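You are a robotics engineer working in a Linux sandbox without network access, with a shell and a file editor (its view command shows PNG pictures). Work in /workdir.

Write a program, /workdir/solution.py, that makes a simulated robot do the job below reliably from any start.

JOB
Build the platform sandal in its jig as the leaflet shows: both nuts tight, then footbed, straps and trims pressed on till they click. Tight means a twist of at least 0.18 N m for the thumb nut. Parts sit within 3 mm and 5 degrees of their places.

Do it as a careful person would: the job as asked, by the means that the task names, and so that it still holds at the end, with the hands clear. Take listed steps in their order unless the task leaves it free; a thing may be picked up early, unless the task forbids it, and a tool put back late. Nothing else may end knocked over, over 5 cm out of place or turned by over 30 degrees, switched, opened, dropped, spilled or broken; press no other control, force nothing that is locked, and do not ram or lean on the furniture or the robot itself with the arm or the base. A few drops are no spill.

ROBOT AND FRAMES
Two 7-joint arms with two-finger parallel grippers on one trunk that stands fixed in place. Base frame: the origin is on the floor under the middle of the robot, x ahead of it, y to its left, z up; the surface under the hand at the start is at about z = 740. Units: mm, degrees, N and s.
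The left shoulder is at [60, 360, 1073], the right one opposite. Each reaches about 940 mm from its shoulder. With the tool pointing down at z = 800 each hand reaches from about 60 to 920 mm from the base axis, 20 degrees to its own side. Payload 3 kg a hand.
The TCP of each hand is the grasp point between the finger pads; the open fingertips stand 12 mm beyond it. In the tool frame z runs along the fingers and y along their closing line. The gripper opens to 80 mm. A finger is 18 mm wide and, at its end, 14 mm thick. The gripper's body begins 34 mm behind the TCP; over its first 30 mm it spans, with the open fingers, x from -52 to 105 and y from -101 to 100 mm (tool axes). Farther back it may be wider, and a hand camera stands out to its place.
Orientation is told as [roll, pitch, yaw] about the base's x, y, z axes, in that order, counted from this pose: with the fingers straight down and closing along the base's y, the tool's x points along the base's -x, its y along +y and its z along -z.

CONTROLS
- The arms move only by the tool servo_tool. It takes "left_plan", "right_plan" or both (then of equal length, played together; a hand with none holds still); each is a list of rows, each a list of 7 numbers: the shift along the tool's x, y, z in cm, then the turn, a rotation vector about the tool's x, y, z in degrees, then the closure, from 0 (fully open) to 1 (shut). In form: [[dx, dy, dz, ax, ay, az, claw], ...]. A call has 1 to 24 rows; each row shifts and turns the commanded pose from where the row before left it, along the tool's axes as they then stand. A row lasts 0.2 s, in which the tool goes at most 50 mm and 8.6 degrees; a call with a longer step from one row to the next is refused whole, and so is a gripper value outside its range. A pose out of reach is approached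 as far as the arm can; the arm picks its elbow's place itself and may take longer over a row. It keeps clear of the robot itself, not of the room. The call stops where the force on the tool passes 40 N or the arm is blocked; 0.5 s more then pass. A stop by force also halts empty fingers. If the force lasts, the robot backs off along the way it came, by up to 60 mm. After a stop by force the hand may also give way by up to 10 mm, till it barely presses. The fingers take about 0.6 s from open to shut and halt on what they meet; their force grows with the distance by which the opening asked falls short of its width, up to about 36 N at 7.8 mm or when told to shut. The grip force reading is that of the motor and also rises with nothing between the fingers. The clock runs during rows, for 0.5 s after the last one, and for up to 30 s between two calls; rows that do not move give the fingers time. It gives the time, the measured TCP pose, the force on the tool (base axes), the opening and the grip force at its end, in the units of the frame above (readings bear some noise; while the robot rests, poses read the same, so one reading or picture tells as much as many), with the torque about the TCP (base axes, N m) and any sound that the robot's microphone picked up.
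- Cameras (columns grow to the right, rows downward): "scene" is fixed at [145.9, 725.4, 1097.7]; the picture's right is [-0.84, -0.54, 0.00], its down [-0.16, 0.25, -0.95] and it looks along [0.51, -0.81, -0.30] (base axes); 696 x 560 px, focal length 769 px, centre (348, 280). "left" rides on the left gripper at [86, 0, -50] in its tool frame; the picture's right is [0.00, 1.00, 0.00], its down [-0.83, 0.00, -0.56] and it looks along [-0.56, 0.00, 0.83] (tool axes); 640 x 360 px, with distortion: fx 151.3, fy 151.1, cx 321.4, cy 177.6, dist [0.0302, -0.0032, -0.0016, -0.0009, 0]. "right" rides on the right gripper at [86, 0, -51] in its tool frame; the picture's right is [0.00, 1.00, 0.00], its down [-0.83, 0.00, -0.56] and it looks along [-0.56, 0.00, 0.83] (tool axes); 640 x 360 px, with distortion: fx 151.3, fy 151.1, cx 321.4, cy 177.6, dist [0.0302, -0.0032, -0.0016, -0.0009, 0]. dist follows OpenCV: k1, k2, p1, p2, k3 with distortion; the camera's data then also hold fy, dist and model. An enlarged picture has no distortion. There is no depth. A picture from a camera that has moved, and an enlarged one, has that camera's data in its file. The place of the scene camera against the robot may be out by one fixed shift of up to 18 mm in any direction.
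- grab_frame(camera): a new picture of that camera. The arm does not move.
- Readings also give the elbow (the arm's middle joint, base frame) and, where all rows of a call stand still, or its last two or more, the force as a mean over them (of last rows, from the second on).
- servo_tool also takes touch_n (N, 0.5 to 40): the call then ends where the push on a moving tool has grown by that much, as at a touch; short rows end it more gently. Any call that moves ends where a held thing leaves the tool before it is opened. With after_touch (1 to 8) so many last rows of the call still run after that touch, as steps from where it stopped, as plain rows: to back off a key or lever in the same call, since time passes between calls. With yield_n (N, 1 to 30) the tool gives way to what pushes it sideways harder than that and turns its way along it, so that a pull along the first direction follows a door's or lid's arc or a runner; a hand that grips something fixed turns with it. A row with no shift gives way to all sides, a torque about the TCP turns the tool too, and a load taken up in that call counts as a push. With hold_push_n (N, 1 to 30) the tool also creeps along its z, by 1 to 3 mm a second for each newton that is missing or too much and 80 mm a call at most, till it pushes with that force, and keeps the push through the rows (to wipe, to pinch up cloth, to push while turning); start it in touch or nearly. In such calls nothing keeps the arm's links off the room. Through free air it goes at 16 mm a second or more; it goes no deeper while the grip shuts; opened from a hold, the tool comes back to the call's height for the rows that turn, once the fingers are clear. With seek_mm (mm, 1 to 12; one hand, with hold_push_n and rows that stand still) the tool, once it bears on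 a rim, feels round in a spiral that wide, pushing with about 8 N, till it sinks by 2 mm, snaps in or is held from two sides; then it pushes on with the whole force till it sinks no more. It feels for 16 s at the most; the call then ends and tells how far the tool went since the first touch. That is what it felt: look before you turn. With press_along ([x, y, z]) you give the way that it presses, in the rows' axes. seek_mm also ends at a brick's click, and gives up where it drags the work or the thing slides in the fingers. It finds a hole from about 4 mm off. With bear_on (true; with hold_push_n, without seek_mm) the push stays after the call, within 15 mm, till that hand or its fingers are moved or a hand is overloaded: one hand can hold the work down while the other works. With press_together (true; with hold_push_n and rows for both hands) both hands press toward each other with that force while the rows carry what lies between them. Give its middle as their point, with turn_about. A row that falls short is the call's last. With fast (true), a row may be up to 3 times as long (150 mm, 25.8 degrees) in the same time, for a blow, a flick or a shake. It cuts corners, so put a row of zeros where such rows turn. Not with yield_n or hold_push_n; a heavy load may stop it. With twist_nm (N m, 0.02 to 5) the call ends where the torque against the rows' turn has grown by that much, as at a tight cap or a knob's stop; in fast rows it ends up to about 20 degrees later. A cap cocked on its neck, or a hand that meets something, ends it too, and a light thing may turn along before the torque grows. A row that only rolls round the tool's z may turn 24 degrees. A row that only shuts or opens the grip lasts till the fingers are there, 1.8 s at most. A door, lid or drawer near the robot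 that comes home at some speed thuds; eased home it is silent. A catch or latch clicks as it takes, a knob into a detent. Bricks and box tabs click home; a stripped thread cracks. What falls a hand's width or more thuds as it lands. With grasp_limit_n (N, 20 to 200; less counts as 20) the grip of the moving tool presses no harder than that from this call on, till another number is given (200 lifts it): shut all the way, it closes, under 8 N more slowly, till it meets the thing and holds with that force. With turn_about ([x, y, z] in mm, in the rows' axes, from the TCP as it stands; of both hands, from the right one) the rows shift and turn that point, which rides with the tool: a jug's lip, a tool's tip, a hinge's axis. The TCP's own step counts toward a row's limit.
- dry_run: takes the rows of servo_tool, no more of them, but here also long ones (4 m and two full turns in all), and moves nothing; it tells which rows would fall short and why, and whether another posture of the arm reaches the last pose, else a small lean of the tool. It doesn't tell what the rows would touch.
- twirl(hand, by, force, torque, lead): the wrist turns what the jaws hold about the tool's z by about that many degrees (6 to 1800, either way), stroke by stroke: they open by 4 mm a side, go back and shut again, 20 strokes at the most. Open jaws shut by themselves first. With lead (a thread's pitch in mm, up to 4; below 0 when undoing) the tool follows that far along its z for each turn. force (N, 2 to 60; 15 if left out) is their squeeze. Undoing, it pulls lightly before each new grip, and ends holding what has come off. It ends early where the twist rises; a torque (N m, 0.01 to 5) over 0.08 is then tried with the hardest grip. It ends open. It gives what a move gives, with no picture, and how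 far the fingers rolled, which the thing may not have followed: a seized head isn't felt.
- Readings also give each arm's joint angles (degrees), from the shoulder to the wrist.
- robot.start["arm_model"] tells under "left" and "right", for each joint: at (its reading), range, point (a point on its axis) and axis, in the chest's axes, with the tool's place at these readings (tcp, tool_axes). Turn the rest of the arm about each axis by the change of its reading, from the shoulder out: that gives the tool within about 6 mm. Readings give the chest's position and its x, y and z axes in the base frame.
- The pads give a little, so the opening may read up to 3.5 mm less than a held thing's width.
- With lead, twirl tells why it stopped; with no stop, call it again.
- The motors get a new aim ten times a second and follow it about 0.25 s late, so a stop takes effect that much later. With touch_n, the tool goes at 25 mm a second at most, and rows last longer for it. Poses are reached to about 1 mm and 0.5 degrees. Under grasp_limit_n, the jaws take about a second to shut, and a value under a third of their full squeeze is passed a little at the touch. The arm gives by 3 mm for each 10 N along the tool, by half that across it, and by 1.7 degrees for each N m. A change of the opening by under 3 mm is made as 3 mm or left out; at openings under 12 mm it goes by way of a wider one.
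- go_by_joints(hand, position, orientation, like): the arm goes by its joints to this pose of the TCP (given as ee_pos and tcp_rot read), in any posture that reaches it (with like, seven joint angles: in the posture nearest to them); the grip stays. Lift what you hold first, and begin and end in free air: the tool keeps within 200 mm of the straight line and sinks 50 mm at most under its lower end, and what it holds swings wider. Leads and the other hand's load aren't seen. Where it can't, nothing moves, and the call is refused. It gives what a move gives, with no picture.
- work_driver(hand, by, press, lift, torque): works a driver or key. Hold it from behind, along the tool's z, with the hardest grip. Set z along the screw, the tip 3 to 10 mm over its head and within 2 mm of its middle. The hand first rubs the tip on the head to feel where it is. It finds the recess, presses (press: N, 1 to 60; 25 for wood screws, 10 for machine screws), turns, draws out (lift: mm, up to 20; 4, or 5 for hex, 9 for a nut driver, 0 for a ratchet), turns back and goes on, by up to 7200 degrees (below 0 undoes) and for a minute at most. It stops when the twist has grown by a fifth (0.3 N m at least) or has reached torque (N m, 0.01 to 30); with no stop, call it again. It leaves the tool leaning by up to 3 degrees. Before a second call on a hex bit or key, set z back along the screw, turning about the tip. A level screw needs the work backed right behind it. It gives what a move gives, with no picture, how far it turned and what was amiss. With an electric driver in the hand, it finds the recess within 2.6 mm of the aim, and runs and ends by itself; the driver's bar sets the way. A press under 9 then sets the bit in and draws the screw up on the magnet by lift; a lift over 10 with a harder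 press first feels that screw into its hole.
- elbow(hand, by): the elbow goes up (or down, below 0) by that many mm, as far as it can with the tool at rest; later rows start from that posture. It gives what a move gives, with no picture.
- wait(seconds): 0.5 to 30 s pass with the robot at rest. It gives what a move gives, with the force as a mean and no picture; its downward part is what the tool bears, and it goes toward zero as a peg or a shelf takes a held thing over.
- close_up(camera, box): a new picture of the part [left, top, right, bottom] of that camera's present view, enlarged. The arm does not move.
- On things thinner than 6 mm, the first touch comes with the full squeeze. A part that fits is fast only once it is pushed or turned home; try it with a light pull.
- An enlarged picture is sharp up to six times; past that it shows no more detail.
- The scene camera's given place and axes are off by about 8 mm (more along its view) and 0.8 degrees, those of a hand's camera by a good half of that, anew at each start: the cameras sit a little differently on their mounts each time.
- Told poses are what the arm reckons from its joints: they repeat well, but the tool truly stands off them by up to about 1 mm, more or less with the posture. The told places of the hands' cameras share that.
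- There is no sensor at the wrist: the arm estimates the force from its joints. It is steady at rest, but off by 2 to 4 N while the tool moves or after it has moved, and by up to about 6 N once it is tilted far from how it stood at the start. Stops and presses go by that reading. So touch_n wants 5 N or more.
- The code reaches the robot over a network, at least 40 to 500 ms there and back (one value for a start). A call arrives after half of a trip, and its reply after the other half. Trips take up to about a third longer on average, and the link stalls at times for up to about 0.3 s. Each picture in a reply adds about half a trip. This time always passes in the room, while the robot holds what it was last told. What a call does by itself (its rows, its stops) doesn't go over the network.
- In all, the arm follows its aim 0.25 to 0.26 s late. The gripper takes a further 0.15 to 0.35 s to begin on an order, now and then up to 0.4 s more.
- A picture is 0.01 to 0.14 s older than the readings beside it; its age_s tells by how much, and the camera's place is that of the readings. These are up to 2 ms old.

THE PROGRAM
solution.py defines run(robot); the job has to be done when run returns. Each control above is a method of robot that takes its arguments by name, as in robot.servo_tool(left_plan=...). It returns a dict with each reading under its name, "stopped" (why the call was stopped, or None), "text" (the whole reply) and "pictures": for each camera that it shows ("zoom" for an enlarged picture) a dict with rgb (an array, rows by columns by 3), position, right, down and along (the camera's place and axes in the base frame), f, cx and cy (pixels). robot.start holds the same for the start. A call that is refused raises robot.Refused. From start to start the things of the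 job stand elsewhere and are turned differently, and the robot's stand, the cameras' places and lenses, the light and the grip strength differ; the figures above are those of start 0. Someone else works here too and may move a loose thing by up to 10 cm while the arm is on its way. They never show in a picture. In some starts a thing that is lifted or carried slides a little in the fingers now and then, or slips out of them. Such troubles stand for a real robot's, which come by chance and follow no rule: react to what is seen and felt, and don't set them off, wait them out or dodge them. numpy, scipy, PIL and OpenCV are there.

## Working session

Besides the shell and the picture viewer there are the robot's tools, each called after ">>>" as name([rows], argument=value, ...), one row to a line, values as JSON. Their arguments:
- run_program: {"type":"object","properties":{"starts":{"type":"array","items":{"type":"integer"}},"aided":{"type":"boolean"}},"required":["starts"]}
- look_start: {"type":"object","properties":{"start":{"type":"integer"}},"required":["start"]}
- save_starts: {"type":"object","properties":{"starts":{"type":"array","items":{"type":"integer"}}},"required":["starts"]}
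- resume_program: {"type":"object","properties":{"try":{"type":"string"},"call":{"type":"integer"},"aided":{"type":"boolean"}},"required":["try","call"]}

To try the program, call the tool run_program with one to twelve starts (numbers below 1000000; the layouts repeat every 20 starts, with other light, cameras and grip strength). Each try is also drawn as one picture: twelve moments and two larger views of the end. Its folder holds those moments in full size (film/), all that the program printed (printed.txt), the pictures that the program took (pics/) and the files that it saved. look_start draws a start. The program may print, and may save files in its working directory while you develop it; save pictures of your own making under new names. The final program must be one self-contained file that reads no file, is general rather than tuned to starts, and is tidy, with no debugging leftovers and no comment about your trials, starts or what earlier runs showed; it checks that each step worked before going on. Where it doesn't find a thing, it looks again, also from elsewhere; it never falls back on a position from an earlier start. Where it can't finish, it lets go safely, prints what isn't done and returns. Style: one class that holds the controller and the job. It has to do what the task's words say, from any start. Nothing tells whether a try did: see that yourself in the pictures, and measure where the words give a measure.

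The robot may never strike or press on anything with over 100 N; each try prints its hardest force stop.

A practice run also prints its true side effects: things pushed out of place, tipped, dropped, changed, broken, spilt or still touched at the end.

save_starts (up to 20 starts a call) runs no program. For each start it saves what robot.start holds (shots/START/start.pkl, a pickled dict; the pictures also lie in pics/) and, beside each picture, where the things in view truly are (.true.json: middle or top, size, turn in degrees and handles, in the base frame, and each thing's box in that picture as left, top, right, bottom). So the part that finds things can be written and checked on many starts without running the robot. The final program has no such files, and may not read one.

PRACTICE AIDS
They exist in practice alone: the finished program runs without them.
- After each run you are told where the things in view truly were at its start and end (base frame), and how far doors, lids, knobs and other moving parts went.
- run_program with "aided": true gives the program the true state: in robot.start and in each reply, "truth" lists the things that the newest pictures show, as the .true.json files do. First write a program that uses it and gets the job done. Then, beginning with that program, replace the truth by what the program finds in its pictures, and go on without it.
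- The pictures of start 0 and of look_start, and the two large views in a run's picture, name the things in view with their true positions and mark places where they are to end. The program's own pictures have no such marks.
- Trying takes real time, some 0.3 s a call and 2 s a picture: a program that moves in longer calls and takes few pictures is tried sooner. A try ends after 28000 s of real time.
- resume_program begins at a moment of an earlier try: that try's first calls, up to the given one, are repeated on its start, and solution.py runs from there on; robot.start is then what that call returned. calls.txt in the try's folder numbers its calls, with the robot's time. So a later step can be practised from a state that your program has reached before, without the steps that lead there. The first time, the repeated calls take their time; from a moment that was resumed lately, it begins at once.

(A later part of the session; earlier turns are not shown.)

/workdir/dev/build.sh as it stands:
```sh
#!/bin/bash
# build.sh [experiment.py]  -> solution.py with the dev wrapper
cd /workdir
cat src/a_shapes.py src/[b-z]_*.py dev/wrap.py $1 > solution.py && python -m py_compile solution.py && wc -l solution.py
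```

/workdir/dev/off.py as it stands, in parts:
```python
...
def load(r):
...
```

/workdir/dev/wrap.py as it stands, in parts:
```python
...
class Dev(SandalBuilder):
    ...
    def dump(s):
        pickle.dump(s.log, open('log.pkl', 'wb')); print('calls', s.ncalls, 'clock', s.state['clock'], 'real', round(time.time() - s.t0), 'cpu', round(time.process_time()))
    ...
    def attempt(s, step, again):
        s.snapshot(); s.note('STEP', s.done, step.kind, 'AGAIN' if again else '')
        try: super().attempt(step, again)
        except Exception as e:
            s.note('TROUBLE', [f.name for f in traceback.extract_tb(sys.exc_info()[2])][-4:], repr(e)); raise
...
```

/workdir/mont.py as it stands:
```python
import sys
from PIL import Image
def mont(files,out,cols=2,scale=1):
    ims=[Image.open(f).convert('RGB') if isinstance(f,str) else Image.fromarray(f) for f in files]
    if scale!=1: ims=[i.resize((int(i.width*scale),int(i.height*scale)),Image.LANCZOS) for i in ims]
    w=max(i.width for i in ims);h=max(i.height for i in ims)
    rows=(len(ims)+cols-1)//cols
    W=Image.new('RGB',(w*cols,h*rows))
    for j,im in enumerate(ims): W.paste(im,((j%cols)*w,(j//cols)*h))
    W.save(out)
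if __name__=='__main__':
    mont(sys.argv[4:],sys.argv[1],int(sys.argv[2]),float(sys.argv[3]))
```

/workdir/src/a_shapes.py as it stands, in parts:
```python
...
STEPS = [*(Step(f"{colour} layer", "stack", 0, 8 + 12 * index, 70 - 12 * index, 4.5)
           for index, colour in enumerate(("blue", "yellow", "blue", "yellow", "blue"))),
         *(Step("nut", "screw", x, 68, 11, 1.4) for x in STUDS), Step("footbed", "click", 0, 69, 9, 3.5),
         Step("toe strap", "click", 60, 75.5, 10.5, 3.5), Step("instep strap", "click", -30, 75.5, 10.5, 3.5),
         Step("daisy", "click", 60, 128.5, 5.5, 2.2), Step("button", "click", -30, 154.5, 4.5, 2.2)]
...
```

```bash
cd /workdir/runs/030_start81; sed -n 195,256p calls.txt | tr '\n' ';'; cd pics; python ../../../mont.py /tmp/m.png 3 0.66 237_zoom.png 239_zoom.png 243_zoom.png 245_zoom.png 247_zoom.png 253_zoom.png 258_zoom.png 284_zoom.png 289_zoom.png 291_zoom.png 312_zoom.png 317_zoom.png 329_zoom.png 330_zoom.png 331_zoom.png; cat /workdir/dev/wrap.py; cat /workdir/dev/hops.py
```

```text
195 308.4 s servo_tool;196 310.1 s servo_tool;197 311.8 s servo_tool;198 313.4 s servo_tool;199 313.6 s dry_run;200 314.6 s servo_tool;201 314.8 s close_up;202 321.5 s servo_tool;203 321.6 s dry_run;204 326.5 s servo_tool;205 326.7 s close_up;206 327.9 s servo_tool;207 328.0 s close_up;208 330.6 s servo_tool;209 331.9 s servo_tool;210 333.1 s servo_tool;211 333.3 s close_up;212 338.2 s servo_tool;213 338.3 s close_up;214 339.6 s servo_tool;215 339.8 s close_up;216 341.1 s servo_tool;217 342.4 s servo_tool;218 343.3 s servo_tool;219 344.1 s servo_tool;220 344.3 s close_up;221 345.6 s servo_tool;222 346.9 s servo_tool;223 347.8 s servo_tool;224 348.6 s servo_tool;225 348.8 s close_up;226 350.1 s servo_tool;227 351.4 s servo_tool;228 352.2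 s servo_tool;229 353.1 s servo_tool;230 353.2 s close_up;231 354.6 s servo_tool;232 355.9 s servo_tool;233 356.8 s servo_tool;234 357.6 s servo_tool;235 357.8 s close_up;236 359.1 s servo_tool;237 360.4 s servo_tool;238 361.3 s servo_tool;239 362.2 s servo_tool;240 362.3 s close_up;241 363.7 s servo_tool;242 365.0 s servo_tool;243 365.9 s servo_tool;244 366.7 s servo_tool;245 366.9 s close_up;246 368.2 s servo_tool;247 369.5 s servo_tool;248 370.5 s servo_tool;249 371.4 s servo_tool;250 371.6 s close_up;251 372.9 s servo_tool;252 374.1 s servo_tool;253 375.0 s servo_tool;254 376.1 s servo_tool;255 376.2 s close_up;256 377.7 s servo_tool;

# ======== development wrapper (not part of the final program) ========
import sys, pickle, time, base64, zlib, traceback
np.set_printoptions(precision=1, suppress=True, linewidth=200)
class Dev(SandalBuilder):
    def __init__(s, robot):
        s.log = []; s.ncalls = 0; s.t0 = time.time(); s.truth = None; s.tag = ''
        if robot.start['clock'] < 1: super().__init__(robot)
    def call(s, control, **k):
        r = super().call(control, **k); s.ncalls += 1
        if 'truth' in r: s.truth = r['truth']
        if r.get('heard') or (r.get('stopped') and 'as much as was asked' not in r['stopped'] and 'sank' not in r['stopped'] and control != 'twirl'): s.note('   !', control, r.get('heard') or '', (r.get('stopped') or '')[:150])
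        s.log.append(dict(n=s.ncalls, control=control, args=k, reply={a: b for a, b in r.items() if a not in ('pictures', 'truth', 'text')}, text=r.get('text') if control != 'close_up' and (r.get('stopped') or control != 'servo_tool') else None, aim={h: s.aim[h].copy() for h in SIDES}))
        return r
    def shoot(s, hand, points, *a, **k):
        v = super().shoot(hand, points, *a, **k)
        tag = '/'.join(f.name for f in traceback.extract_stack()[:-1] if f.name not in ('run', '<module>', 'main'))[-60:]
        s.log.append(dict(n=s.ncalls, view=dict(hand=hand, tool=v.tool, f=v.f, centre=v.centre, png=cv2.imencode('.png', v.rgb)[1], free=cv2.imencode('.png', v.free)[1]), lens=s.lens[hand].copy(), tag=s.tag or tag, truth=s.truth, gap=s.gap(hand)))
        v.n = s.ncalls
        return v
    def fit(s, views, kind, guess, *a, **k):
        pose, q = super().fit(views, kind, guess, *a, **k)
        s.log.append(dict(n=s.ncalls, fit=kind, views=[v.n for v in views], guess=guess, pose=pose, q=q))
        return pose, q
    def snapshot(s):
        d = {k: v for k, v in s.__dict__.items() if k not in ('robot', 'state', 'shapes', 'log', 't0', 'grips', 'truth')}
        s.log.append(dict(n=s.ncalls, snapshot=pickle.dumps(d)))
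    def dump(s):
        pickle.dump(s.log, open('log.pkl', 'wb')); print('calls', s.ncalls, 'clock', s.state['clock'], 'real', round(time.time() - s.t0), 'cpu', round(time.process_time()))
    def restore(s, robot, blob):
        s.__dict__.update(pickle.loads(zlib.decompress(base64.b64decode(blob))))
        s.robot = robot; s.state = robot.start; s.shapes = kit_shapes()
        s.grips = {kind: (strap_grips if kind in STRAPS else flat_grips)(kind, model) for kind, model in s.shapes.items()}
    def note(s, *a):
        s.log.append(dict(n=s.ncalls, note=' '.join(map(str, a)), clock=s.state['clock']))
        open('notes.txt', 'a').write(f"{s.ncalls} t{s.state['clock']:.0f} " + ' '.join(map(str, a)) + '\n')
    def carry_out(s, step):
        s.snapshot(); super().carry_out(step)
    def survey(s, *a, **k):
        s.snapshot(); super().survey(*a, **k); s.note('survey', [(p.kind[:3], *np.round(s.middle(p)).astype(int).tolist(), round(p.quality, 2)) for p in s.parts])
    def attempt(s, step, again):
        s.snapshot(); s.note('STEP', s.done, step.kind, 'AGAIN' if again else '')
        try: super().attempt(step, again)
        except Exception as e:
            s.note('TROUBLE', [f.name for f in traceback.extract_tb(sys.exc_info()[2])][-4:], repr(e)); raise
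    def take(s, part, plan):
        T = part.pose @ plan.grip.pose
        s.note('take', part.kind, plan.hand, 'w', plan.grip.width, s.spelled(plan.hand, T).round(), f'cost {plan.cost:.1f}'); super().take(part, plan)
    def check_load(s, hand):
        old = s.load[hand].pose; k = len(s.log)
        try: super().check_load(hand)
        finally:
            d = s.load[hand].pose @ inverse(old); s.note('  load', f"q{([e['q'] for e in s.log[k:] if 'fit' in e] or [0])[0]:.2f}/{max([e['q'] for e in s.log[k:] if 'fit' in e] or [0]):.2f}", d[:3, 3], rotvec(d), 'gap', s.gap(hand))
    def inspect(s, hand, part, **kw):
        old = part.pose; k = len(s.log)
        try: return super().inspect(hand, part, **kw)
        finally: s.note('  inspect', [round(e['q'], 2) for e in s.log[k:] if 'fit' in e], part.pose[:3, 3] - old[:3, 3], rotvec(part.pose @ inverse(old)))
    def sight(s, hand, kind, pose, *a, **k):
        p, q = super().sight(hand, kind, pose, *a, **k); s.note('  sight', kind, f'q{q:.2f}', p[:3, 3] - pose[:3, 3], rotvec(p @ inverse(pose))); return p, q
    def feel(s, hand, goal, force, *a, **k):
        r = super().feel(hand, goal, force, *a, **k); s.note('  feel', force, 'LIMIT' if 'limit' in r else bool(r), s.pose(hand)[:3, 3] - goal[:3, 3], s.state[hand + '_ft_force'], s.state.get('heard')); return r
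    def set_down(s, hand, seat):
        s.note('set_down', s.spelled(hand, seat).round()); super().set_down(hand, seat)
    def press_on(s, *a):
        s.note('PRESS_ON'); return super().press_on(*a)
    def drag(s, part, plan):
        s.note('drag', part.kind, plan.hand, 'way', (plan.seat - part.pose)[:3, 3], 'slant', round(slant(part.pose)), round(slant(s.aim[plan.hand]))); super().drag(part, plan)
import glob,re,sys,numpy as np
rows={}
for d in sorted(sum([glob.glob(f'/workdir/runs/{r}_*') for r in sys.argv[1:]],[])):
    kind=None;cur=[]
    for l in open(d+'/notes.txt').read().split('\n')+['0 t0 STEP 99 end']:
        m=re.search(r'STEP \d+ (.*?) ?(AGAIN)?$',l)
        if m:
            if cur: rows.setdefault(kind,[]).append((d.split('start')[1],cur))
            kind=m.group(1);cur=[]
        m=re.search(r'hop (\d+) \[(.*?)\] \[(.*?)\] (\S+) (\w+)',l)
        if m: cur.append((np.array(m.group(3).split(),float),float(m.group(4)),m.group(5)=='True'))
for k,R in rows.items():
    print(k,len(R),'first-try',sum(len(c)==1 for s,c in R),'heights',sorted(c[-1][1] for s,c in R) if 'layer' not in k else '')
    for s,c in R:
        if len(c)>1: print('   ',s,len(c),' '.join(f'({p[0]:.1f},{p[1]:.1f}):{h}{"!" if k_ else ""}' for p,h,k_ in (c if len(c)<8 else c[:4]+c[-3:])))
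```

View /tmp/m.png

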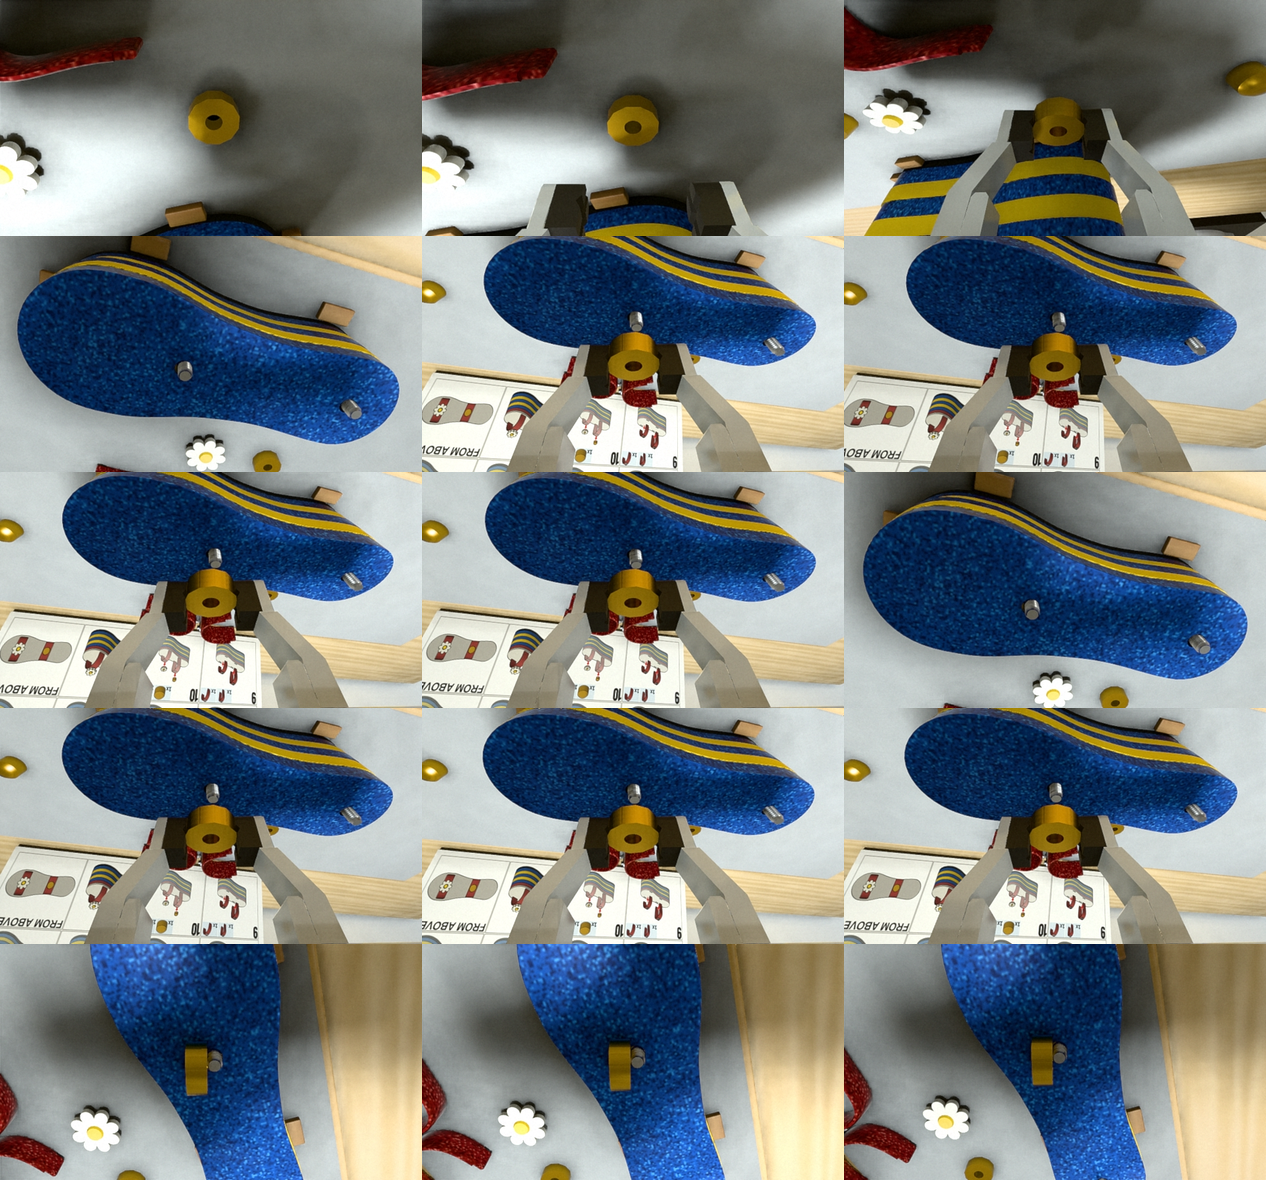

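```bash
cd /workdir; cat > /tmp/exp.py <<'E'


def run(robot):
    b = Dev(robot)
    try:
        for k in range(7):
            b.attempt(STEPS[b.done], False); b.done += 1; b.fitter = None
    except Trouble as e:
        print(e)
    finally:
        b.dump()
E
bash dev/build.sh /tmp/exp.py; cd dev; python hops.py 028 029 | grep -A30 "^nut" | cut -c1-260
```

```text
1665 solution.py
nut 49 first-try 33 heights [7.4, 7.5, 7.6, 7.6, 7.7, 7.7, 7.8, 7.8, 7.8, 7.8, 7.8, 7.9, 8.1, 8.1, 8.1, 8.1, 8.1, 8.2, 8.2, 8.2, 8.2, 8.2, 8.2, 8.3, 8.3, 8.3, 8.3, 8.3, 8.4, 8.4, 8.4, 8.5, 8.5, 8.5, 8.6, 8.6, 8.7, 8.8, 8.8, 8.9, 8.9, 9.0, 9.0, 9.0, 9.1, 9.1, 9
    46 5 (-0.2,-0.5):10.9 (0.0,0.3):10.8 (-0.2,-0.9):10.8 (-0.8,1.1):10.8 (1.4,0.0):8.4
    52 2 (-0.6,-0.7):10.2 (0.5,0.8):8.2
    52 7 (-0.1,-0.1):10.2 (0.4,0.3):10.2 (0.2,-0.5):10.2 (-1.3,0.6):10.0 (1.7,0.5):10.2 (-0.3,-1.6):9.8 (-0.8,2.8):7.5
    53 2 (0.1,-0.4):9.7 (-0.1,0.9):7.8
    53 2 (-0.4,0.3):10.5 (0.6,1.5):9.1
    54 7 (0.2,0.1):13.4 (-0.1,1.6):12.7 (1.6,-1.2):14.9 (-0.9,0.4):12.7 (0.8,1.5):12.8 (0.3,-1.9):14.9 (-1.3,0.7):15.2
    62 2 (-0.7,0.2):10.7 (1.3,0.6):8.5
    63 5 (-0.5,0.3):11.0 (-0.9,0.6):11.0 (0.2,-1.0):11.3 (-1.4,0.3):11.1 (1.2,0.7):9.0
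    76 2 (-0.4,-0.2):10.4 (0.6,0.3):8.1
    60 2 (-0.4,-0.6):10.2 (0.8,-0.8):8.2
    64 2 (0.4,0.5):9.8 (0.7,0.4):7.8
    65 2 (0.1,-0.3):9.8 (0.3,0.3):7.8
    69 2 (-0.4,-0.2):10.2 (1.1,0.7):7.8
    73 5 (-0.1,0.1):10.2 (-0.3,0.4):9.8 (0.3,-0.9):10.2 (-1.3,-0.1):10.6 (1.6,0.3):8.3
    74 2 (0.1,-0.6):10.2 (0.4,-0.6):8.1
    74 2 (-0.6,0.4):10.4 (0.6,1.3):8.2
footbed 24 first-try 22 heights [0.5, 0.5, 0.6, 0.7, 0.7, 0.7, 0.7, 0.7, 0.8, 0.8, 0.9, 0.9, 0.9, 1.0, 1.0, 1.0, 1.1, 1.1, 1.2, 1.3, 1.4, 1.5, 1.5, 1.5]
    62 2 (0.3,0.2):8.6 (-1.1,0.3):1.1
    74 2 (0.0,-0.8):8.5 (-0.8,0.6):0.5
toe strap 24 first-try 19 heights [2.1, 2.6, 2.6, 2.7, 2.8, 2.8, 2.8, 2.8, 2.8, 2.9, 2.9, 3.0, 3.0, 3.0, 3.2, 3.2, 3.3, 3.4, 3.4, 3.5, 3.5, 3.5, 3.6, 3.7]
    49 2 (0.1,-0.4):10.5 (-0.5,0.3):3.4
    52 7 (-6.4,-0.2):10.5 (-7.7,0.0):10.6 (-6.8,-0.2):10.8 (-7.4,-0.2):11.0 (-7.8,1.2):10.7 (-7.1,-1.3):10.9 (-3.0,0.2):3.6
    53 2 (-5.9,-0.4):10.0 (-2.6,0.4):3.2
    78 5 (-7.2,-0.8):10.2 (-7.0,0.3):8.8 (-6.8,0.2):10.1 (-7.5,-0.7):9.4 (-2.1,0.3):2.8
    65 2 (-6.7,-0.2):9.4 (-2.4,0.2):2.8
instep strap 24 first-try 16 heights [2.8, 2.9, 3.0, 3.0, 3.1, 3.1, 3.1, 3.1, 3.1, 3.2, 3.3, 3.3, 3.3, 3.4, 3.4, 3.8, 3.9, 3.9, 4.0, 4.2, 4.6, 4.6, 4.8, 5.2]
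    46 8 (-7.4,-0.0):11.3 (-6.7,-0.9):11.2 (-8.7,0.1):10.8 (-7.4,-0.0):11.0 (-8.3,1.2):12.4 (-6.1,-0.2):11.2 (-4.6,-0.5):4.6
    53 11 (-6.8,0.3):10.8 (-7.4,-0.5):10.7 (-7.5,0.0):10.5 (-6.3,0.4):10.8 (-7.2,1.6):11.9 (-7.5,-2.0):12.4 (-3.6,0.7):3.3
    54 13 (-6.9,0.0):10.9 (-6.7,-0.3):11.0 (-8.4,0.4):10.8 (-6.8,0.6):11.1 (-9.6,0.5):12.3 (-6.3,1.0):12.4 (-3.9,-1.5):4.2
    78 2 (-7.9,-0.1):11.6 (-2.2,0.4):3.9
```

>>> run_program(starts=[81], aided=true)

```text
start 81: the program ran to its end; ended at 771 s after 305 calls; force stops 0; side effects: none; picture: runs/031_start81/film.png
truly, at the start (base frame, mm): platform layer middle [655.0, 210.0, 756.0], turned 0.0 degrees; platform layer middle [655.0, -260.0, 756.0], turned 0.0 degrees; platform layer middle [655.0, -370.0, 756.0], turned 0.0 degrees; platform layer middle [655.0, 100.0, 756.0], turned 0.0 degrees; platform layer middle [682.0, 325.0, 756.0], turned 179.0 degrees; thumb nut middle [690.0, 10.0, 755.0], turned 90.0 degrees; thumb nut middle [690.0, -170.0, 755.0], turned 90.0 degrees; sandal footbed middle [655.0, -480.0, 758.0], turned 0.0 degrees; toe strap middle [776.0, -42.0, 763.0], turned -50.0 degrees; instep strap middle [763.0, -111.0, 763.0], turned -108.0 degrees; daisy trim middle [690.0, -52.0, 758.0], turned 90.0 degrees; strap button middle [668.0, -104.0, 757.0], turned 0.0 degrees; sandal outsole middle [580.0, -80.0, 789.0], turned -90.0 degrees; sandal project board middle [655.0, -80.0, 748.0], turned -90.0 degrees; sandal leaflet middle [933.0, -143.0, 873.0], turned -91.0 degrees
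truly, at the end (base frame, mm): platform layer middle [580.0, -80.0, 788.0], turned -90.0 degrees; platform layer middle [580.0, -81.0, 776.0], turned -90.0 degrees; platform layer middle [580.0, -80.0, 764.0], turned -90.0 degrees; platform layer middle [580.0, -80.0, 800.0], turned -90.0 degrees; platform layer middle [580.0, -80.0, 812.0], turned -90.0 degrees; thumb nut middle [579.0, 2.0, 823.0], turned 177.0 degrees; thumb nut middle [579.0, -102.0, 823.0], turned -71.0 degrees; sandal footbed middle [655.0, -480.0, 758.0], turned 0.0 degrees; toe strap middle [776.0, -42.0, 763.0], turned -125.0 degrees; instep strap middle [763.0, -111.0, 763.0], turned -130.0 degrees; daisy trim middle [690.0, -52.0, 758.0], turned 90.0 degrees; strap button middle [656.0, -296.0, 757.0], turned -179.0 degrees; sandal outsole middle [579.0, -80.0, 789.0], turned -90.0 degrees; sandal project board middle [655.0, -80.0, 748.0], turned -90.0 degrees; blue t-shirt middle [679.0, -695.0, 776.0], its own corners (two of the hem, then the upper outer ends) [[675.0, -616.0, 745.0], [683.0, -688.0, 745.0], [581.0, -744.0, 745.0], [756.0, -640.0, 745.0]], the middle of its top edge [656.0, -779.0, 749.0], 20% lying open; laundry tub middle [670.0, -692.0, 785.0], turned 0.0 degrees
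calls 305 clock 770.4 real 1021 cpu 55
```

```bash
cd /workdir; grep -n "STEP 5" -A22 runs/031_start81/notes.txt | cut -c1-200; grep -n "STEP 6" -A22 runs/031_start81/notes.txt | cut -c1-200
cat > solution.py <<'E'
import numpy as np
def run(robot):
    s = robot.start
    def show(tag, r):
        print(tag, [round(v, 2) for v in r['right_ee_pos']], r['right_tcp_rot'], r['right_ft_force'], r['right_grip_width'], (r.get('stopped') or '')[:60])
    show('start', s); print(s['left_ee_pos'])
    r = robot.close_up(camera='right', box=[240, 140, 400, 230])
    for t in r.get('truth') or []:
        if 'nut' in str(t) or 'outsole' in str(t): print(t)
    claw = 1.0
    for dx, dy in [(0, 0), (0, 0), (3, 0), (-6, 0), (3, 3), (0, -6)]:
        robot.servo_tool(right_plan=[[0, 0, -0.7, 0, 0, 0, claw], [dx / 10, dy / 10, 0, 0, 0, 0, claw]])
        r = robot.servo_tool(right_plan=[[0, 0, 0.4, 0, 0, 0, claw]] * 4, touch_n=6)
        show(f'{dx} {dy}', r)
E
python - <<'E'
import json,glob,numpy as np
for n in (245,247,253,258,263,268,273,279,284,289,291,297,302,307,312,317):
    j=json.load(open(f'/workdir/runs/030_start81/pics/{n:03d}_zoom.json'));print(n,np.round(j['position'],2))
E
```

```text
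74:211 t333 STEP 5 nut 
75-215 t345   inspect [0.89, 0.89, 0.92, 0.89, 0.89, 0.92] [ 0.1 -1.2  0.1] [-0.   0.  -0.1]
76-217 t346   inspect [0.92, 0.92, 0.94, 0.92, 0.92, 0.93] [ 0.4 -0.3  0.1] [0.  0.  0.4]
77-218 t349   feel 10 False [ 0.   0.8 -0.2] [-0.7, -1.1, 1.4] None
78-218 t349 take nut right w 26.0 [ 690. -171.  764.    0.    0.  165.] cost 5.5
79-221 t352   load q0.91/0.91 [ 0.8  1.2 -0.7] [ 0.1 -0.   0. ] gap 24.2
80-223 t357   sight blue layer q0.70 [-0.4 -0.2 -0.1] [-0.1  0.   0.4]
81-225 t358   load q0.89/0.89 [ 0.4  0.1 -0.2] [ 0.3 -0.  -0. ] gap 24.2
82-227 t361   feel 6 True [ 0.4  0.4 11.5] [-1.9, -1.0, 2.1] None
83-227 t361    hop 0 [0. 0. 0.] [ -0.5   0.3 -10.5] 10.5 False
84-230 t363   load q0.85/0.85 [-0.7  0.   0.1] [-0.1  0.  -0.1] gap 23.5
85-232 t366   feel 6 True [-0.8  0.9  9.2] [-3.2, -0.2, 3.3] None
86-232 t366    hop 1 [0.3 0.5 0. ] [ 0.9  1.7 -8.2] 8.2 False
87-233 t430    twirl  [ 580.3 -103.   836.7]
88-234 t493    twirl  [ 579.7 -102.9  835.1]
89-235 t529    twirl the twist at the wrist rose to the torque asked for [ 579.  -103.3  834.8]
90-238 t533    twists [0.0, 0.42]
91-244 t537   sight blue layer q0.77 [-0.3 -1.1 -0.1] [-0.1 -0.  -0.6]
92-245 t537   sight nut q0.71 [-1.3  0.4  0.5] [ 0.3  0.1 -0.3]
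93-245 t537 STEP 6 nut 
94-249 t549   inspect [0.86, 0.86, 0.9, 0.86, 0.87, 0.9] [ 1.  -0.8  0.1] [-0.   0.   0.2]
95-251 t551   inspect [0.86, 0.86, 0.94, 0.84, 0.84, 0.94] [ 0.3 -0.4  0.2] [-0.   0.  -0.4]
96-252 t553   feel 10 False [-0.   0.3 -0. ] [0.5, -1.1, 1.3] None
93:245 t537 STEP 6 nut 
94-249 t549   inspect [0.86, 0.86, 0.9, 0.86, 0.87, 0.9] [ 1.  -0.8  0.1] [-0.   0.   0.2]
95-251 t551   inspect [0.86, 0.86, 0.94, 0.84, 0.84, 0.94] [ 0.3 -0.4  0.2] [-0.   0.  -0.4]
96-252 t553   feel 10 False [-0.   0.3 -0. ] [0.5, -1.1, 1.3] None
97-252 t553 take nut left w 26.0 [ 690.    8.  764.   -0.    0. -166.] cost 7.6
98-255 t556   load q0.94/0.94 [ 0.6 -0.2 -1.3] [-0.1 -0.   0. ] gap 24.2
99-257 t560   sight blue layer q0.71 [-0.1 -1.4  0.1] [-0.2  0.  -0.8]
100-259 t562   load q0.94/0.94 [ 0.5 -0.1 -0.2] [-0.3  0.  -0.1] gap 24.2
101-261 t564   feel 6 True [ 0.7  0.  11.8] [0.4, 1.0, 2.3] None
102-261 t564    hop 0 [0. 0. 0.] [ -0.5   0.4 -10.8] 10.8 False
103-264 t566   load q0.66/0.93 [-0.2 -0.  -0.4] [0.2 3.2 0.1] gap 23.5
104-266 t569   feel 6 True [-0.8  0.2 10.7] [1.2, -0.3, -1.9] None
105-266 t569    hop 1 [ 0.6 -0.  -0. ] [ 0.8 -0.5 -9.8] 9.7 False
106-269 t571   load q0.86/0.86 [ 0.4 -0.   0.1] [-0.   0.   0.1] gap 23.4
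107-271 t574   feel 6 True [-0.1  0.2 12.3] [-0.6, -2.2, 1.8] None
108-271 t574    hop 2 [-0.7 -0.6  0. ] [ -1.2  -0.5 -11.3] 11.3 False
109-274 t576   load q0.87/0.87 [ 0.3  0.  -0.2] [-0.2  0.   0.1] gap 23.4
110-276 t578   feel 6 True [ 0.1 -0.7 12.2] [0.1, -0.4, 1.7] None
111-276 t578    hop 3 [ 0.2  1.1 -0. ] [ -1.    0.6 -11.1] 11.2 False
112-279 t580   load q0.86/0.86 [-0.1  0.  -0. ] [-0.1  0.   0.1] gap 23.4
113-281 t583   feel 6 True [ 0.2  0.3 12.7] [0.2, -2.5, 1.0] None
114-281 t583    hop 4 [ 0.7 -1.1 -0. ] [  0.2  -0.9 -11.7] 11.7 False
115-284 t585   load q0.88/0.88 [ 0.1  0.  -0.1] [-0.1  0.   0. ] gap 23.4
245 [ 499.4 -125.   982.6]
247 [ 500.  -127.9  906.9]
253 [ 500.9 -129.1  906.8]
258 [ 500.7 -129.2  906.9]
263 [ 500.3 -128.7  906.9]
268 [ 500.4 -128.8  907.1]
273 [ 499.9 -127.6  906.9]
279 [ 499.9 -128.1  907.6]
284 [ 499.  -127.1  906.8]
289 [ 499.1 -127.7  980.9]
291 [ 499.3 -125.9  907.4]
297 [ 499.7 -127.1  907.5]
302 [ 499.8 -126.2  908.1]
307 [ 500.  -126.1  907.9]
312 [ 499.4 -125.4  907.2]
317 [ 499.  -124.6  908.2]
```

>>> resume_program(try="030_start81", call=284, aided=true)

```text
start 81: the program ran to its end; ended at 419 s after 13 calls; force stops 0; side effects: sandal nut2 is still touched; picture: runs/032_start81/film.png
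truly, at the start (base frame, mm): platform layer middle [655.0, 210.0, 756.0], turned 0.0 degrees; platform layer middle [655.0, -260.0, 756.0], turned 0.0 degrees; platform layer middle [655.0, -370.0, 756.0], turned 0.0 degrees; platform layer middle [655.0, 100.0, 756.0], turned 0.0 degrees; platform layer middle [682.0, 325.0, 756.0], turned 179.0 degrees; thumb nut middle [690.0, 10.0, 755.0], turned 90.0 degrees; thumb nut middle [690.0, -170.0, 755.0], turned 90.0 degrees; sandal footbed middle [655.0, -480.0, 758.0], turned 0.0 degrees; toe strap middle [776.0, -42.0, 763.0], turned -50.0 degrees; instep strap middle [763.0, -111.0, 763.0], turned -108.0 degrees; daisy trim middle [690.0, -52.0, 758.0], turned 90.0 degrees; strap button middle [668.0, -104.0, 757.0], turned 0.0 degrees; sandal outsole middle [580.0, -80.0, 789.0], turned -90.0 degrees; sandal project board middle [655.0, -80.0, 748.0], turned -90.0 degrees; sandal leaflet middle [933.0, -143.0, 873.0], turned -91.0 degrees
truly, at the end (base frame, mm): platform layer middle [581.0, -81.0, 788.0], turned -90.0 degrees; platform layer middle [581.0, -80.0, 776.0], turned -90.0 degrees; platform layer middle [581.0, -81.0, 764.0], turned -90.0 degrees; platform layer middle [581.0, -81.0, 800.0], turned -90.0 degrees; platform layer middle [581.0, -81.0, 812.0], turned -90.0 degrees; thumb nut middle [690.0, 10.0, 755.0], turned 90.0 degrees; thumb nut middle [585.0, -108.0, 832.0], turned -54.0 degrees; sandal footbed middle [655.0, -480.0, 758.0], turned 0.0 degrees; toe strap middle [776.0, -42.0, 763.0], turned -116.0 degrees; instep strap middle [763.0, -111.0, 763.0], turned -128.0 degrees; daisy trim middle [690.0, -52.0, 758.0], turned 90.0 degrees; strap button middle [656.0, -295.0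, 757.0], turned -149.0 degrees; sandal outsole middle [581.0, -80.0, 789.0], turned -90.0 degrees; sandal project board middle [655.0, -80.0, 748.0], turned -90.0 degrees; napkin middle [641.0, 511.0, 756.0], its own corners [[777.0, 509.0, 741.0], [677.0, 469.0, 742.0], [551.0, 572.0, 741.0], [657.0, 633.0, 741.0]], 31% lying open; sandal leaflet middle [933.0, -143.0, 873.0], turned -91.0 degrees
start [584.3, -106.6, 840.1] [1.1, 1.1, 13.0] [-0.2, -0.3, 1.7] 23.5 stopped in row 3 (right hand): the force on the tool changed
[618.5, 521.0, 1087.4]
{'name': 'thumb nut', 'centre': [690.0, 10.0, 755.0], 'size': [26.0, 26.0, 10.0], 'yaw': 90.0, 'tilt': 0, 'foot_top_z': [750.0, 760.0]}
{'name': 'thumb nut', 'centre': [584.0, -106.0, 832.0], 'size': [26.0, 26.0, 10.0], 'yaw': -53.0, 'tilt': 2, 'foot_top_z': [827.0, 838.0]}
{'name': 'sandal outsole', 'centre': [581.0, -80.0, 789.0], 'size': [224.0, 82.0, 78.0], 'yaw': -90.0, 'tilt': 0, 'foot_top_z': [750.0, 828.0]}
0 0 [585.0, -106.4, 840.1] [1.1, 1.1, 13.0] [-1.2, -1.1, 1.7] 23.5 stopped in row 4 (right hand): the force on the tool changed
0 0 [584.8, -105.8, 840.1] [1.1, 1.1, 13.0] [-1.8, -1.9, 1.5] 23.5 stopped in row 4 (right hand): the force on the tool changed
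3 0 [581.9, -106.8, 840.4] [1.1, 1.1, 13.0] [-0.3, -3.5, 1.9] 23.5 stopped in row 4 (right hand): the force on the tool changed
-6 0 [587.6, -105.2, 840.0] [1.1, 1.1, 13.0] [-0.1, -1.6, 2.2] 23.5 stopped in row 4 (right hand): the force on the tool changed
3 3 [583.8, -103.4, 840.1] [1.1, 1.1, 13.0] [-0.5, -2.8, 1.9] 23.5 stopped in row 4 (right hand): the force on the tool changed
0 -6 [585.5, -108.8, 840.1] [1.1, 1.1, 13.0] [0.0, -1.3, 3.4] 23.5 stopped in row 4 (right hand): the force on the tool changed
```

```bash
cd /workdir; python - <<'E'
from PIL import Image
import sys; sys.path.insert(0,'.')
from mont import mont
import numpy as np, json
d='runs/030_start81/pics/'
ims=[np.array(Image.open(d+f'{n}_zoom.png').convert('RGB').crop((220,80,420,260))) for n in (247,253,284,291,312,317)]
mont(ims,'/tmp/m.png',3,2.2)
print(json.load(open(d+'317_zoom.json')))
print(json.load(open(d+'247_zoom.json')))
E
sed -n 116,140p runs/031_start81/notes.txt | cut -c1-200; ls runs/032_start81/pics
```

```text
{'position': [499.0, -124.6, 908.2], 'right': [-0.2245, 0.9745, 0.0084], 'down': [0.8198, 0.1842, 0.5423], 'along': [0.5269, 0.1287, -0.8401], 'f': 263.4, 'cx': 312.5, 'cy': 73.9, 'age_s': 0.023}
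{'position': [500.0, -127.9, 906.9], 'right': [-0.2605, 0.9654, 0.0003], 'down': [0.8103, 0.2185, 0.5437], 'along': [0.5248, 0.1419, -0.8393], 'f': 263.4, 'cx': 313.3, 'cy': 73.9, 'age_s': 0.041}
286 t588   feel 6 True [ 0.4  0.1 12.3] [0.3, -0.2, 1.5] None
286 t588    hop 5 [-1.4  0.3  0.1] [ -2.2   0.6 -11.2] 11.3 False
289 t589   load q0.79/0.79 [-0.4 -0.   0.2] [0. 0. 0.] gap 23.4
291 t592   feel 6 True [-0.6 -0.2 10.2] [0.1, 0.1, 0.2] None
291 t592    hop 6 [ 1.4  0.8 -0.1] [ 1.2  0.1 -9.3] 9.2 False
292 t658    twirl  [579.7   2.8 839.5]
293 t720    twirl  [579.5   2.4 838.7]
294 t760    twirl the twist at the wrist rose to the torque asked for [578.3   1.3 837.7]
298 t766    twists [0.0, 0.32, 0.25]
304 t770   sight blue layer q0.77 [-0.6 -0.5 -0.4] [-0.5 -0.  -0.1]
305 t770   sight nut q0.91 [-0.9  1.1  1.5] [-0.5 -0.3 -1.6]
322_zoom.json
322_zoom.png
```

View /tmp/m.png

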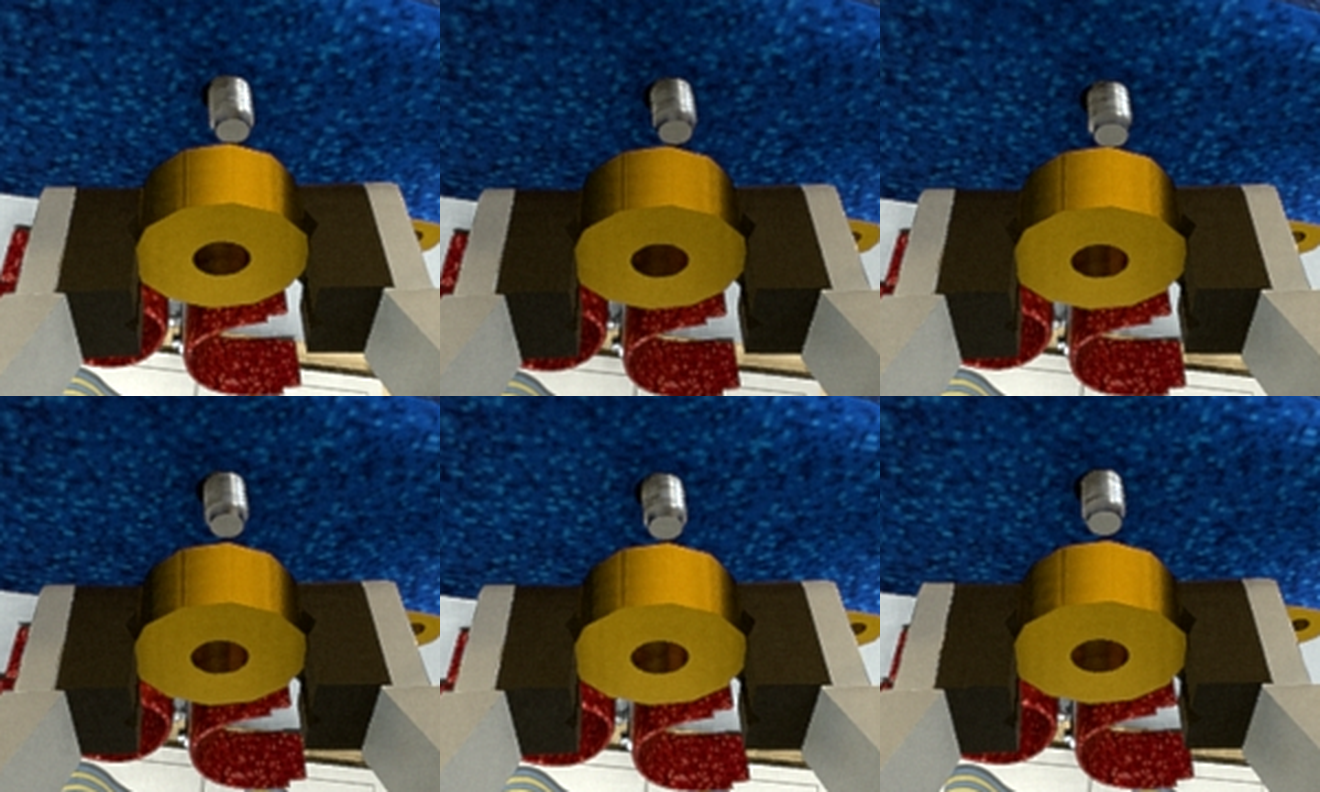

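```bash
cd /workdir/dev; cp final_030.py ../solution.py; cat off.py; cat drops.py; cat sub.py; ls ../runs | tr '\n' ' '
```

```text
import sys,pickle,glob,time,numpy as np,cv2
sys.path.append('/workdir')
from mont import mont
exec(''.join(open(f).read() for f in sorted(glob.glob('/workdir/src/[a-z]_*.py'))).replace('def run(','def run_('))
np.set_printoptions(precision=1,suppress=True,linewidth=190)
def rundir(r):
    return r if '/' in str(r) else sorted(glob.glob(f'/workdir/runs/*{r}'))[-1]
def load(r):
    log=pickle.load(open(rundir(r)+'/log.pkl','rb'))
    V=[]
    for e in log:
        if 'view' in e:
            d=e['view'];V.append(SimpleNamespace(hand=d['hand'],tool=d['tool'],f=d['f'],centre=d['centre'],rgb=cv2.imdecode(d['png'],-1),free=cv2.imdecode(d['free'],-1),blurs={},tag=e['tag'],n=e['n'],truth=e['truth'],gap=e['gap'],lens=e['lens']))
    for view in V:
        colours = np.log(view.rgb[::4, ::4][view.free[::4, ::4] > 0] + 12.0)
        colours = colours[colours.sum(axis=1) > np.percentile(colours.sum(axis=1), 30)]
        tint = np.ptp(colours, axis=1)
        view.grey = np.median(colours[tint <= np.percentile(tint, 25)], axis=0)
    return log,V
def builder(log,n=None):
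    b=SandalBuilder.__new__(SandalBuilder)
    snaps=[e for e in log if 'snapshot' in e and (n is None or e['n']<=n)] or [e for e in log if 'snapshot' in e][:1]
    b.__dict__.update(pickle.loads(snaps[-1]['snapshot']));b.shapes=kit_shapes();b.grips={kind: (strap_grips if kind in STRAPS else flat_grips)(kind, model) for kind, model in b.shapes.items()}
    return b
def overlay(b,v,kind,pose,k=1,im=None,col=(0,255,0)):
    if im is None: im=cv2.resize(v.rgb,None,fx=k,fy=k,interpolation=cv2.INTER_CUBIC)
    _,px,_=b.shown_edges(v,b.shapes[kind] if isinstance(kind,str) else kind,pose)
    for p in px: cv2.circle(im,tuple(np.round(((p+.5)*k-.5)*4).astype(int)),2*k,col,-1,shift=2)
    return im
def zoom(b,v,kind,pose,pts=None,size=(426,400),fill=0.8,dots=True):
    b.lens[v.hand]=v.lens
    px=b.project(v,b.cloud(kind,pose) if pts is None else placed(pose,pts));c=(px.min(0)+px.max(0))/2;K=fill*min(size/np.ptp(px,axis=0))
    M=np.array([[K,0,size[0]/2-K*c[0]],[0,K,size[1]/2-K*c[1]]])
    im=cv2.warpAffine(v.rgb,M,size,flags=cv2.INTER_CUBIC)
    im=np.clip(im*(200/np.percentile(im,95)),0,255).astype(np.uint8)
    _,p,_=b.shown_edges(v,b.shapes[kind],pose)
    for q in p@M[:,:2].T+M[:,2] if dots else (): cv2.circle(im,tuple(np.round(q).astype(int)),1,(0,255,0),-1)
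    return im
def sheet(ims,cols=3,name='/tmp/m.png'):
    ims=list(ims)+[ims[0]*0]*(-len(ims)%cols)
    cv2.imwrite(name,np.vstack([np.hstack(ims[i:i+cols]) for i in range(0,len(ims),cols)])[...,::-1])
def bestfits(log,V,kind):
    vs={v.n:v for v in V};seen={}
    for e in log:
        if e.get('fit')==kind and len(e['views'])==1 and e['q']>=seen.get(e['views'][0],e)['q']: seen[e['views'][0]]=e
    return [(vs[n],e) for n,e in seen.items()]

class Clumsy(Dev):
    """Practice only: lets parts fall on the way to the seat, to try the recovery."""
    cut = None
    def lower(s, hand, step, seat):
        if not hasattr(s, 'drops'):
            s.rng = np.random.default_rng(int(abs(sum(s.robot.start['left_ee_pos']) * 1000)))
            s.drops = {int(s.rng.integers(0, 5)), int(s.rng.integers(5, 8)), int(s.rng.integers(8, 12))}
        if s.done in s.drops:
            s.drops.remove(s.done)
            s.cut = s.rng.uniform(0.45, 1.0)
        super().lower(hand, step, seat)
    def move(s, hand, *goals, **pace):
        if s.cut is None: return super().move(hand, *goals, **pace)
        f, s.cut = s.cut, None
        poses = s.through(hand, goals, **pace)
        s.play(hand, poses[:max(1, round(f * len(poses)))])
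        s.note('DROP', s.load[hand].kind, round(f, 2), placed(inverse(s.sandal) @ s.pose(hand) @ s.load[hand].pose, (0, 0, 0)))
        s.set_gap(hand, s.gap(hand) + 14); s.call('wait', seconds=1); s.set_gap(hand, 0)
        raise Trouble('dropped on purpose')

def run(robot):
    b = Clumsy(robot)
    try:
        b.build()
    finally:
        b.dump()
def sub(p,a,b):
    p='/workdir/'+p;s=open(p).read(); assert s.count(a)==1,(p,s.count(a),a); open(p,'w').write(s.replace(a,b))
def between(p,a,b,new):
    p='/workdir/'+p;s=open(p).read(); assert s.count(a)==1,(p,s.count(a),a);i=s.index(a);j=s.index(b,i+1) if b else len(s); open(p,'w').write(s[:i]+new+s[j:])
002_start1 003_start0 004_start0 005_start3 005_start4 006_start0 007_start10 008_start10 009_start10 010_start10 011_start0 011_start15 011_start19 011_start2 011_start5 011_start9 012_start0 013_start15 013_start19 013_start2 013_start5 013_start9 014_start0 015_start0 016_start0 017_start0 018_start0 019_start0 020_start0 020_start10 020_start2 021_start20 021_start21 021_start23 021_start24 021_start25 021_start26 021_start27 021_start28 021_start29 021_start30 021_start31 021_start35 022_start29 023_start20 023_start22 023_start23 023_start27 023_start29 023_start32 023_start33 023_start34 023_start36 023_start37 023_start38 023_start39 024_start22 024_start25 024_start28 024_start29 024_start31 024_start33 024_start34 024_start37 025_start22 025_start25 025_start28 025_start29 025_start31 025_start33 025_start34 025_start37 026_start40 026_start41 026_start44 026_start46 026_start49 026_start50 026_start52 026_start53 026_start54 026_start55 026_start57 026_start59 027_start53 028_start46 028_start49 028_start50 028_start52 028_start53 028_start54 028_start62 028_start63 028_start67 028_start68 028_start76 028_start78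 029_start60 029_start61 029_start64 029_start65 029_start66 029_start69 029_start70 029_start71 029_start72 029_start73 029_start74 029_start75 030_start77 030_start79 030_start80 030_start81 030_start82 030_start83 030_start84 030_start85 030_start87 030_start88 030_start96 030_start98 031_start81 032_start81 
```

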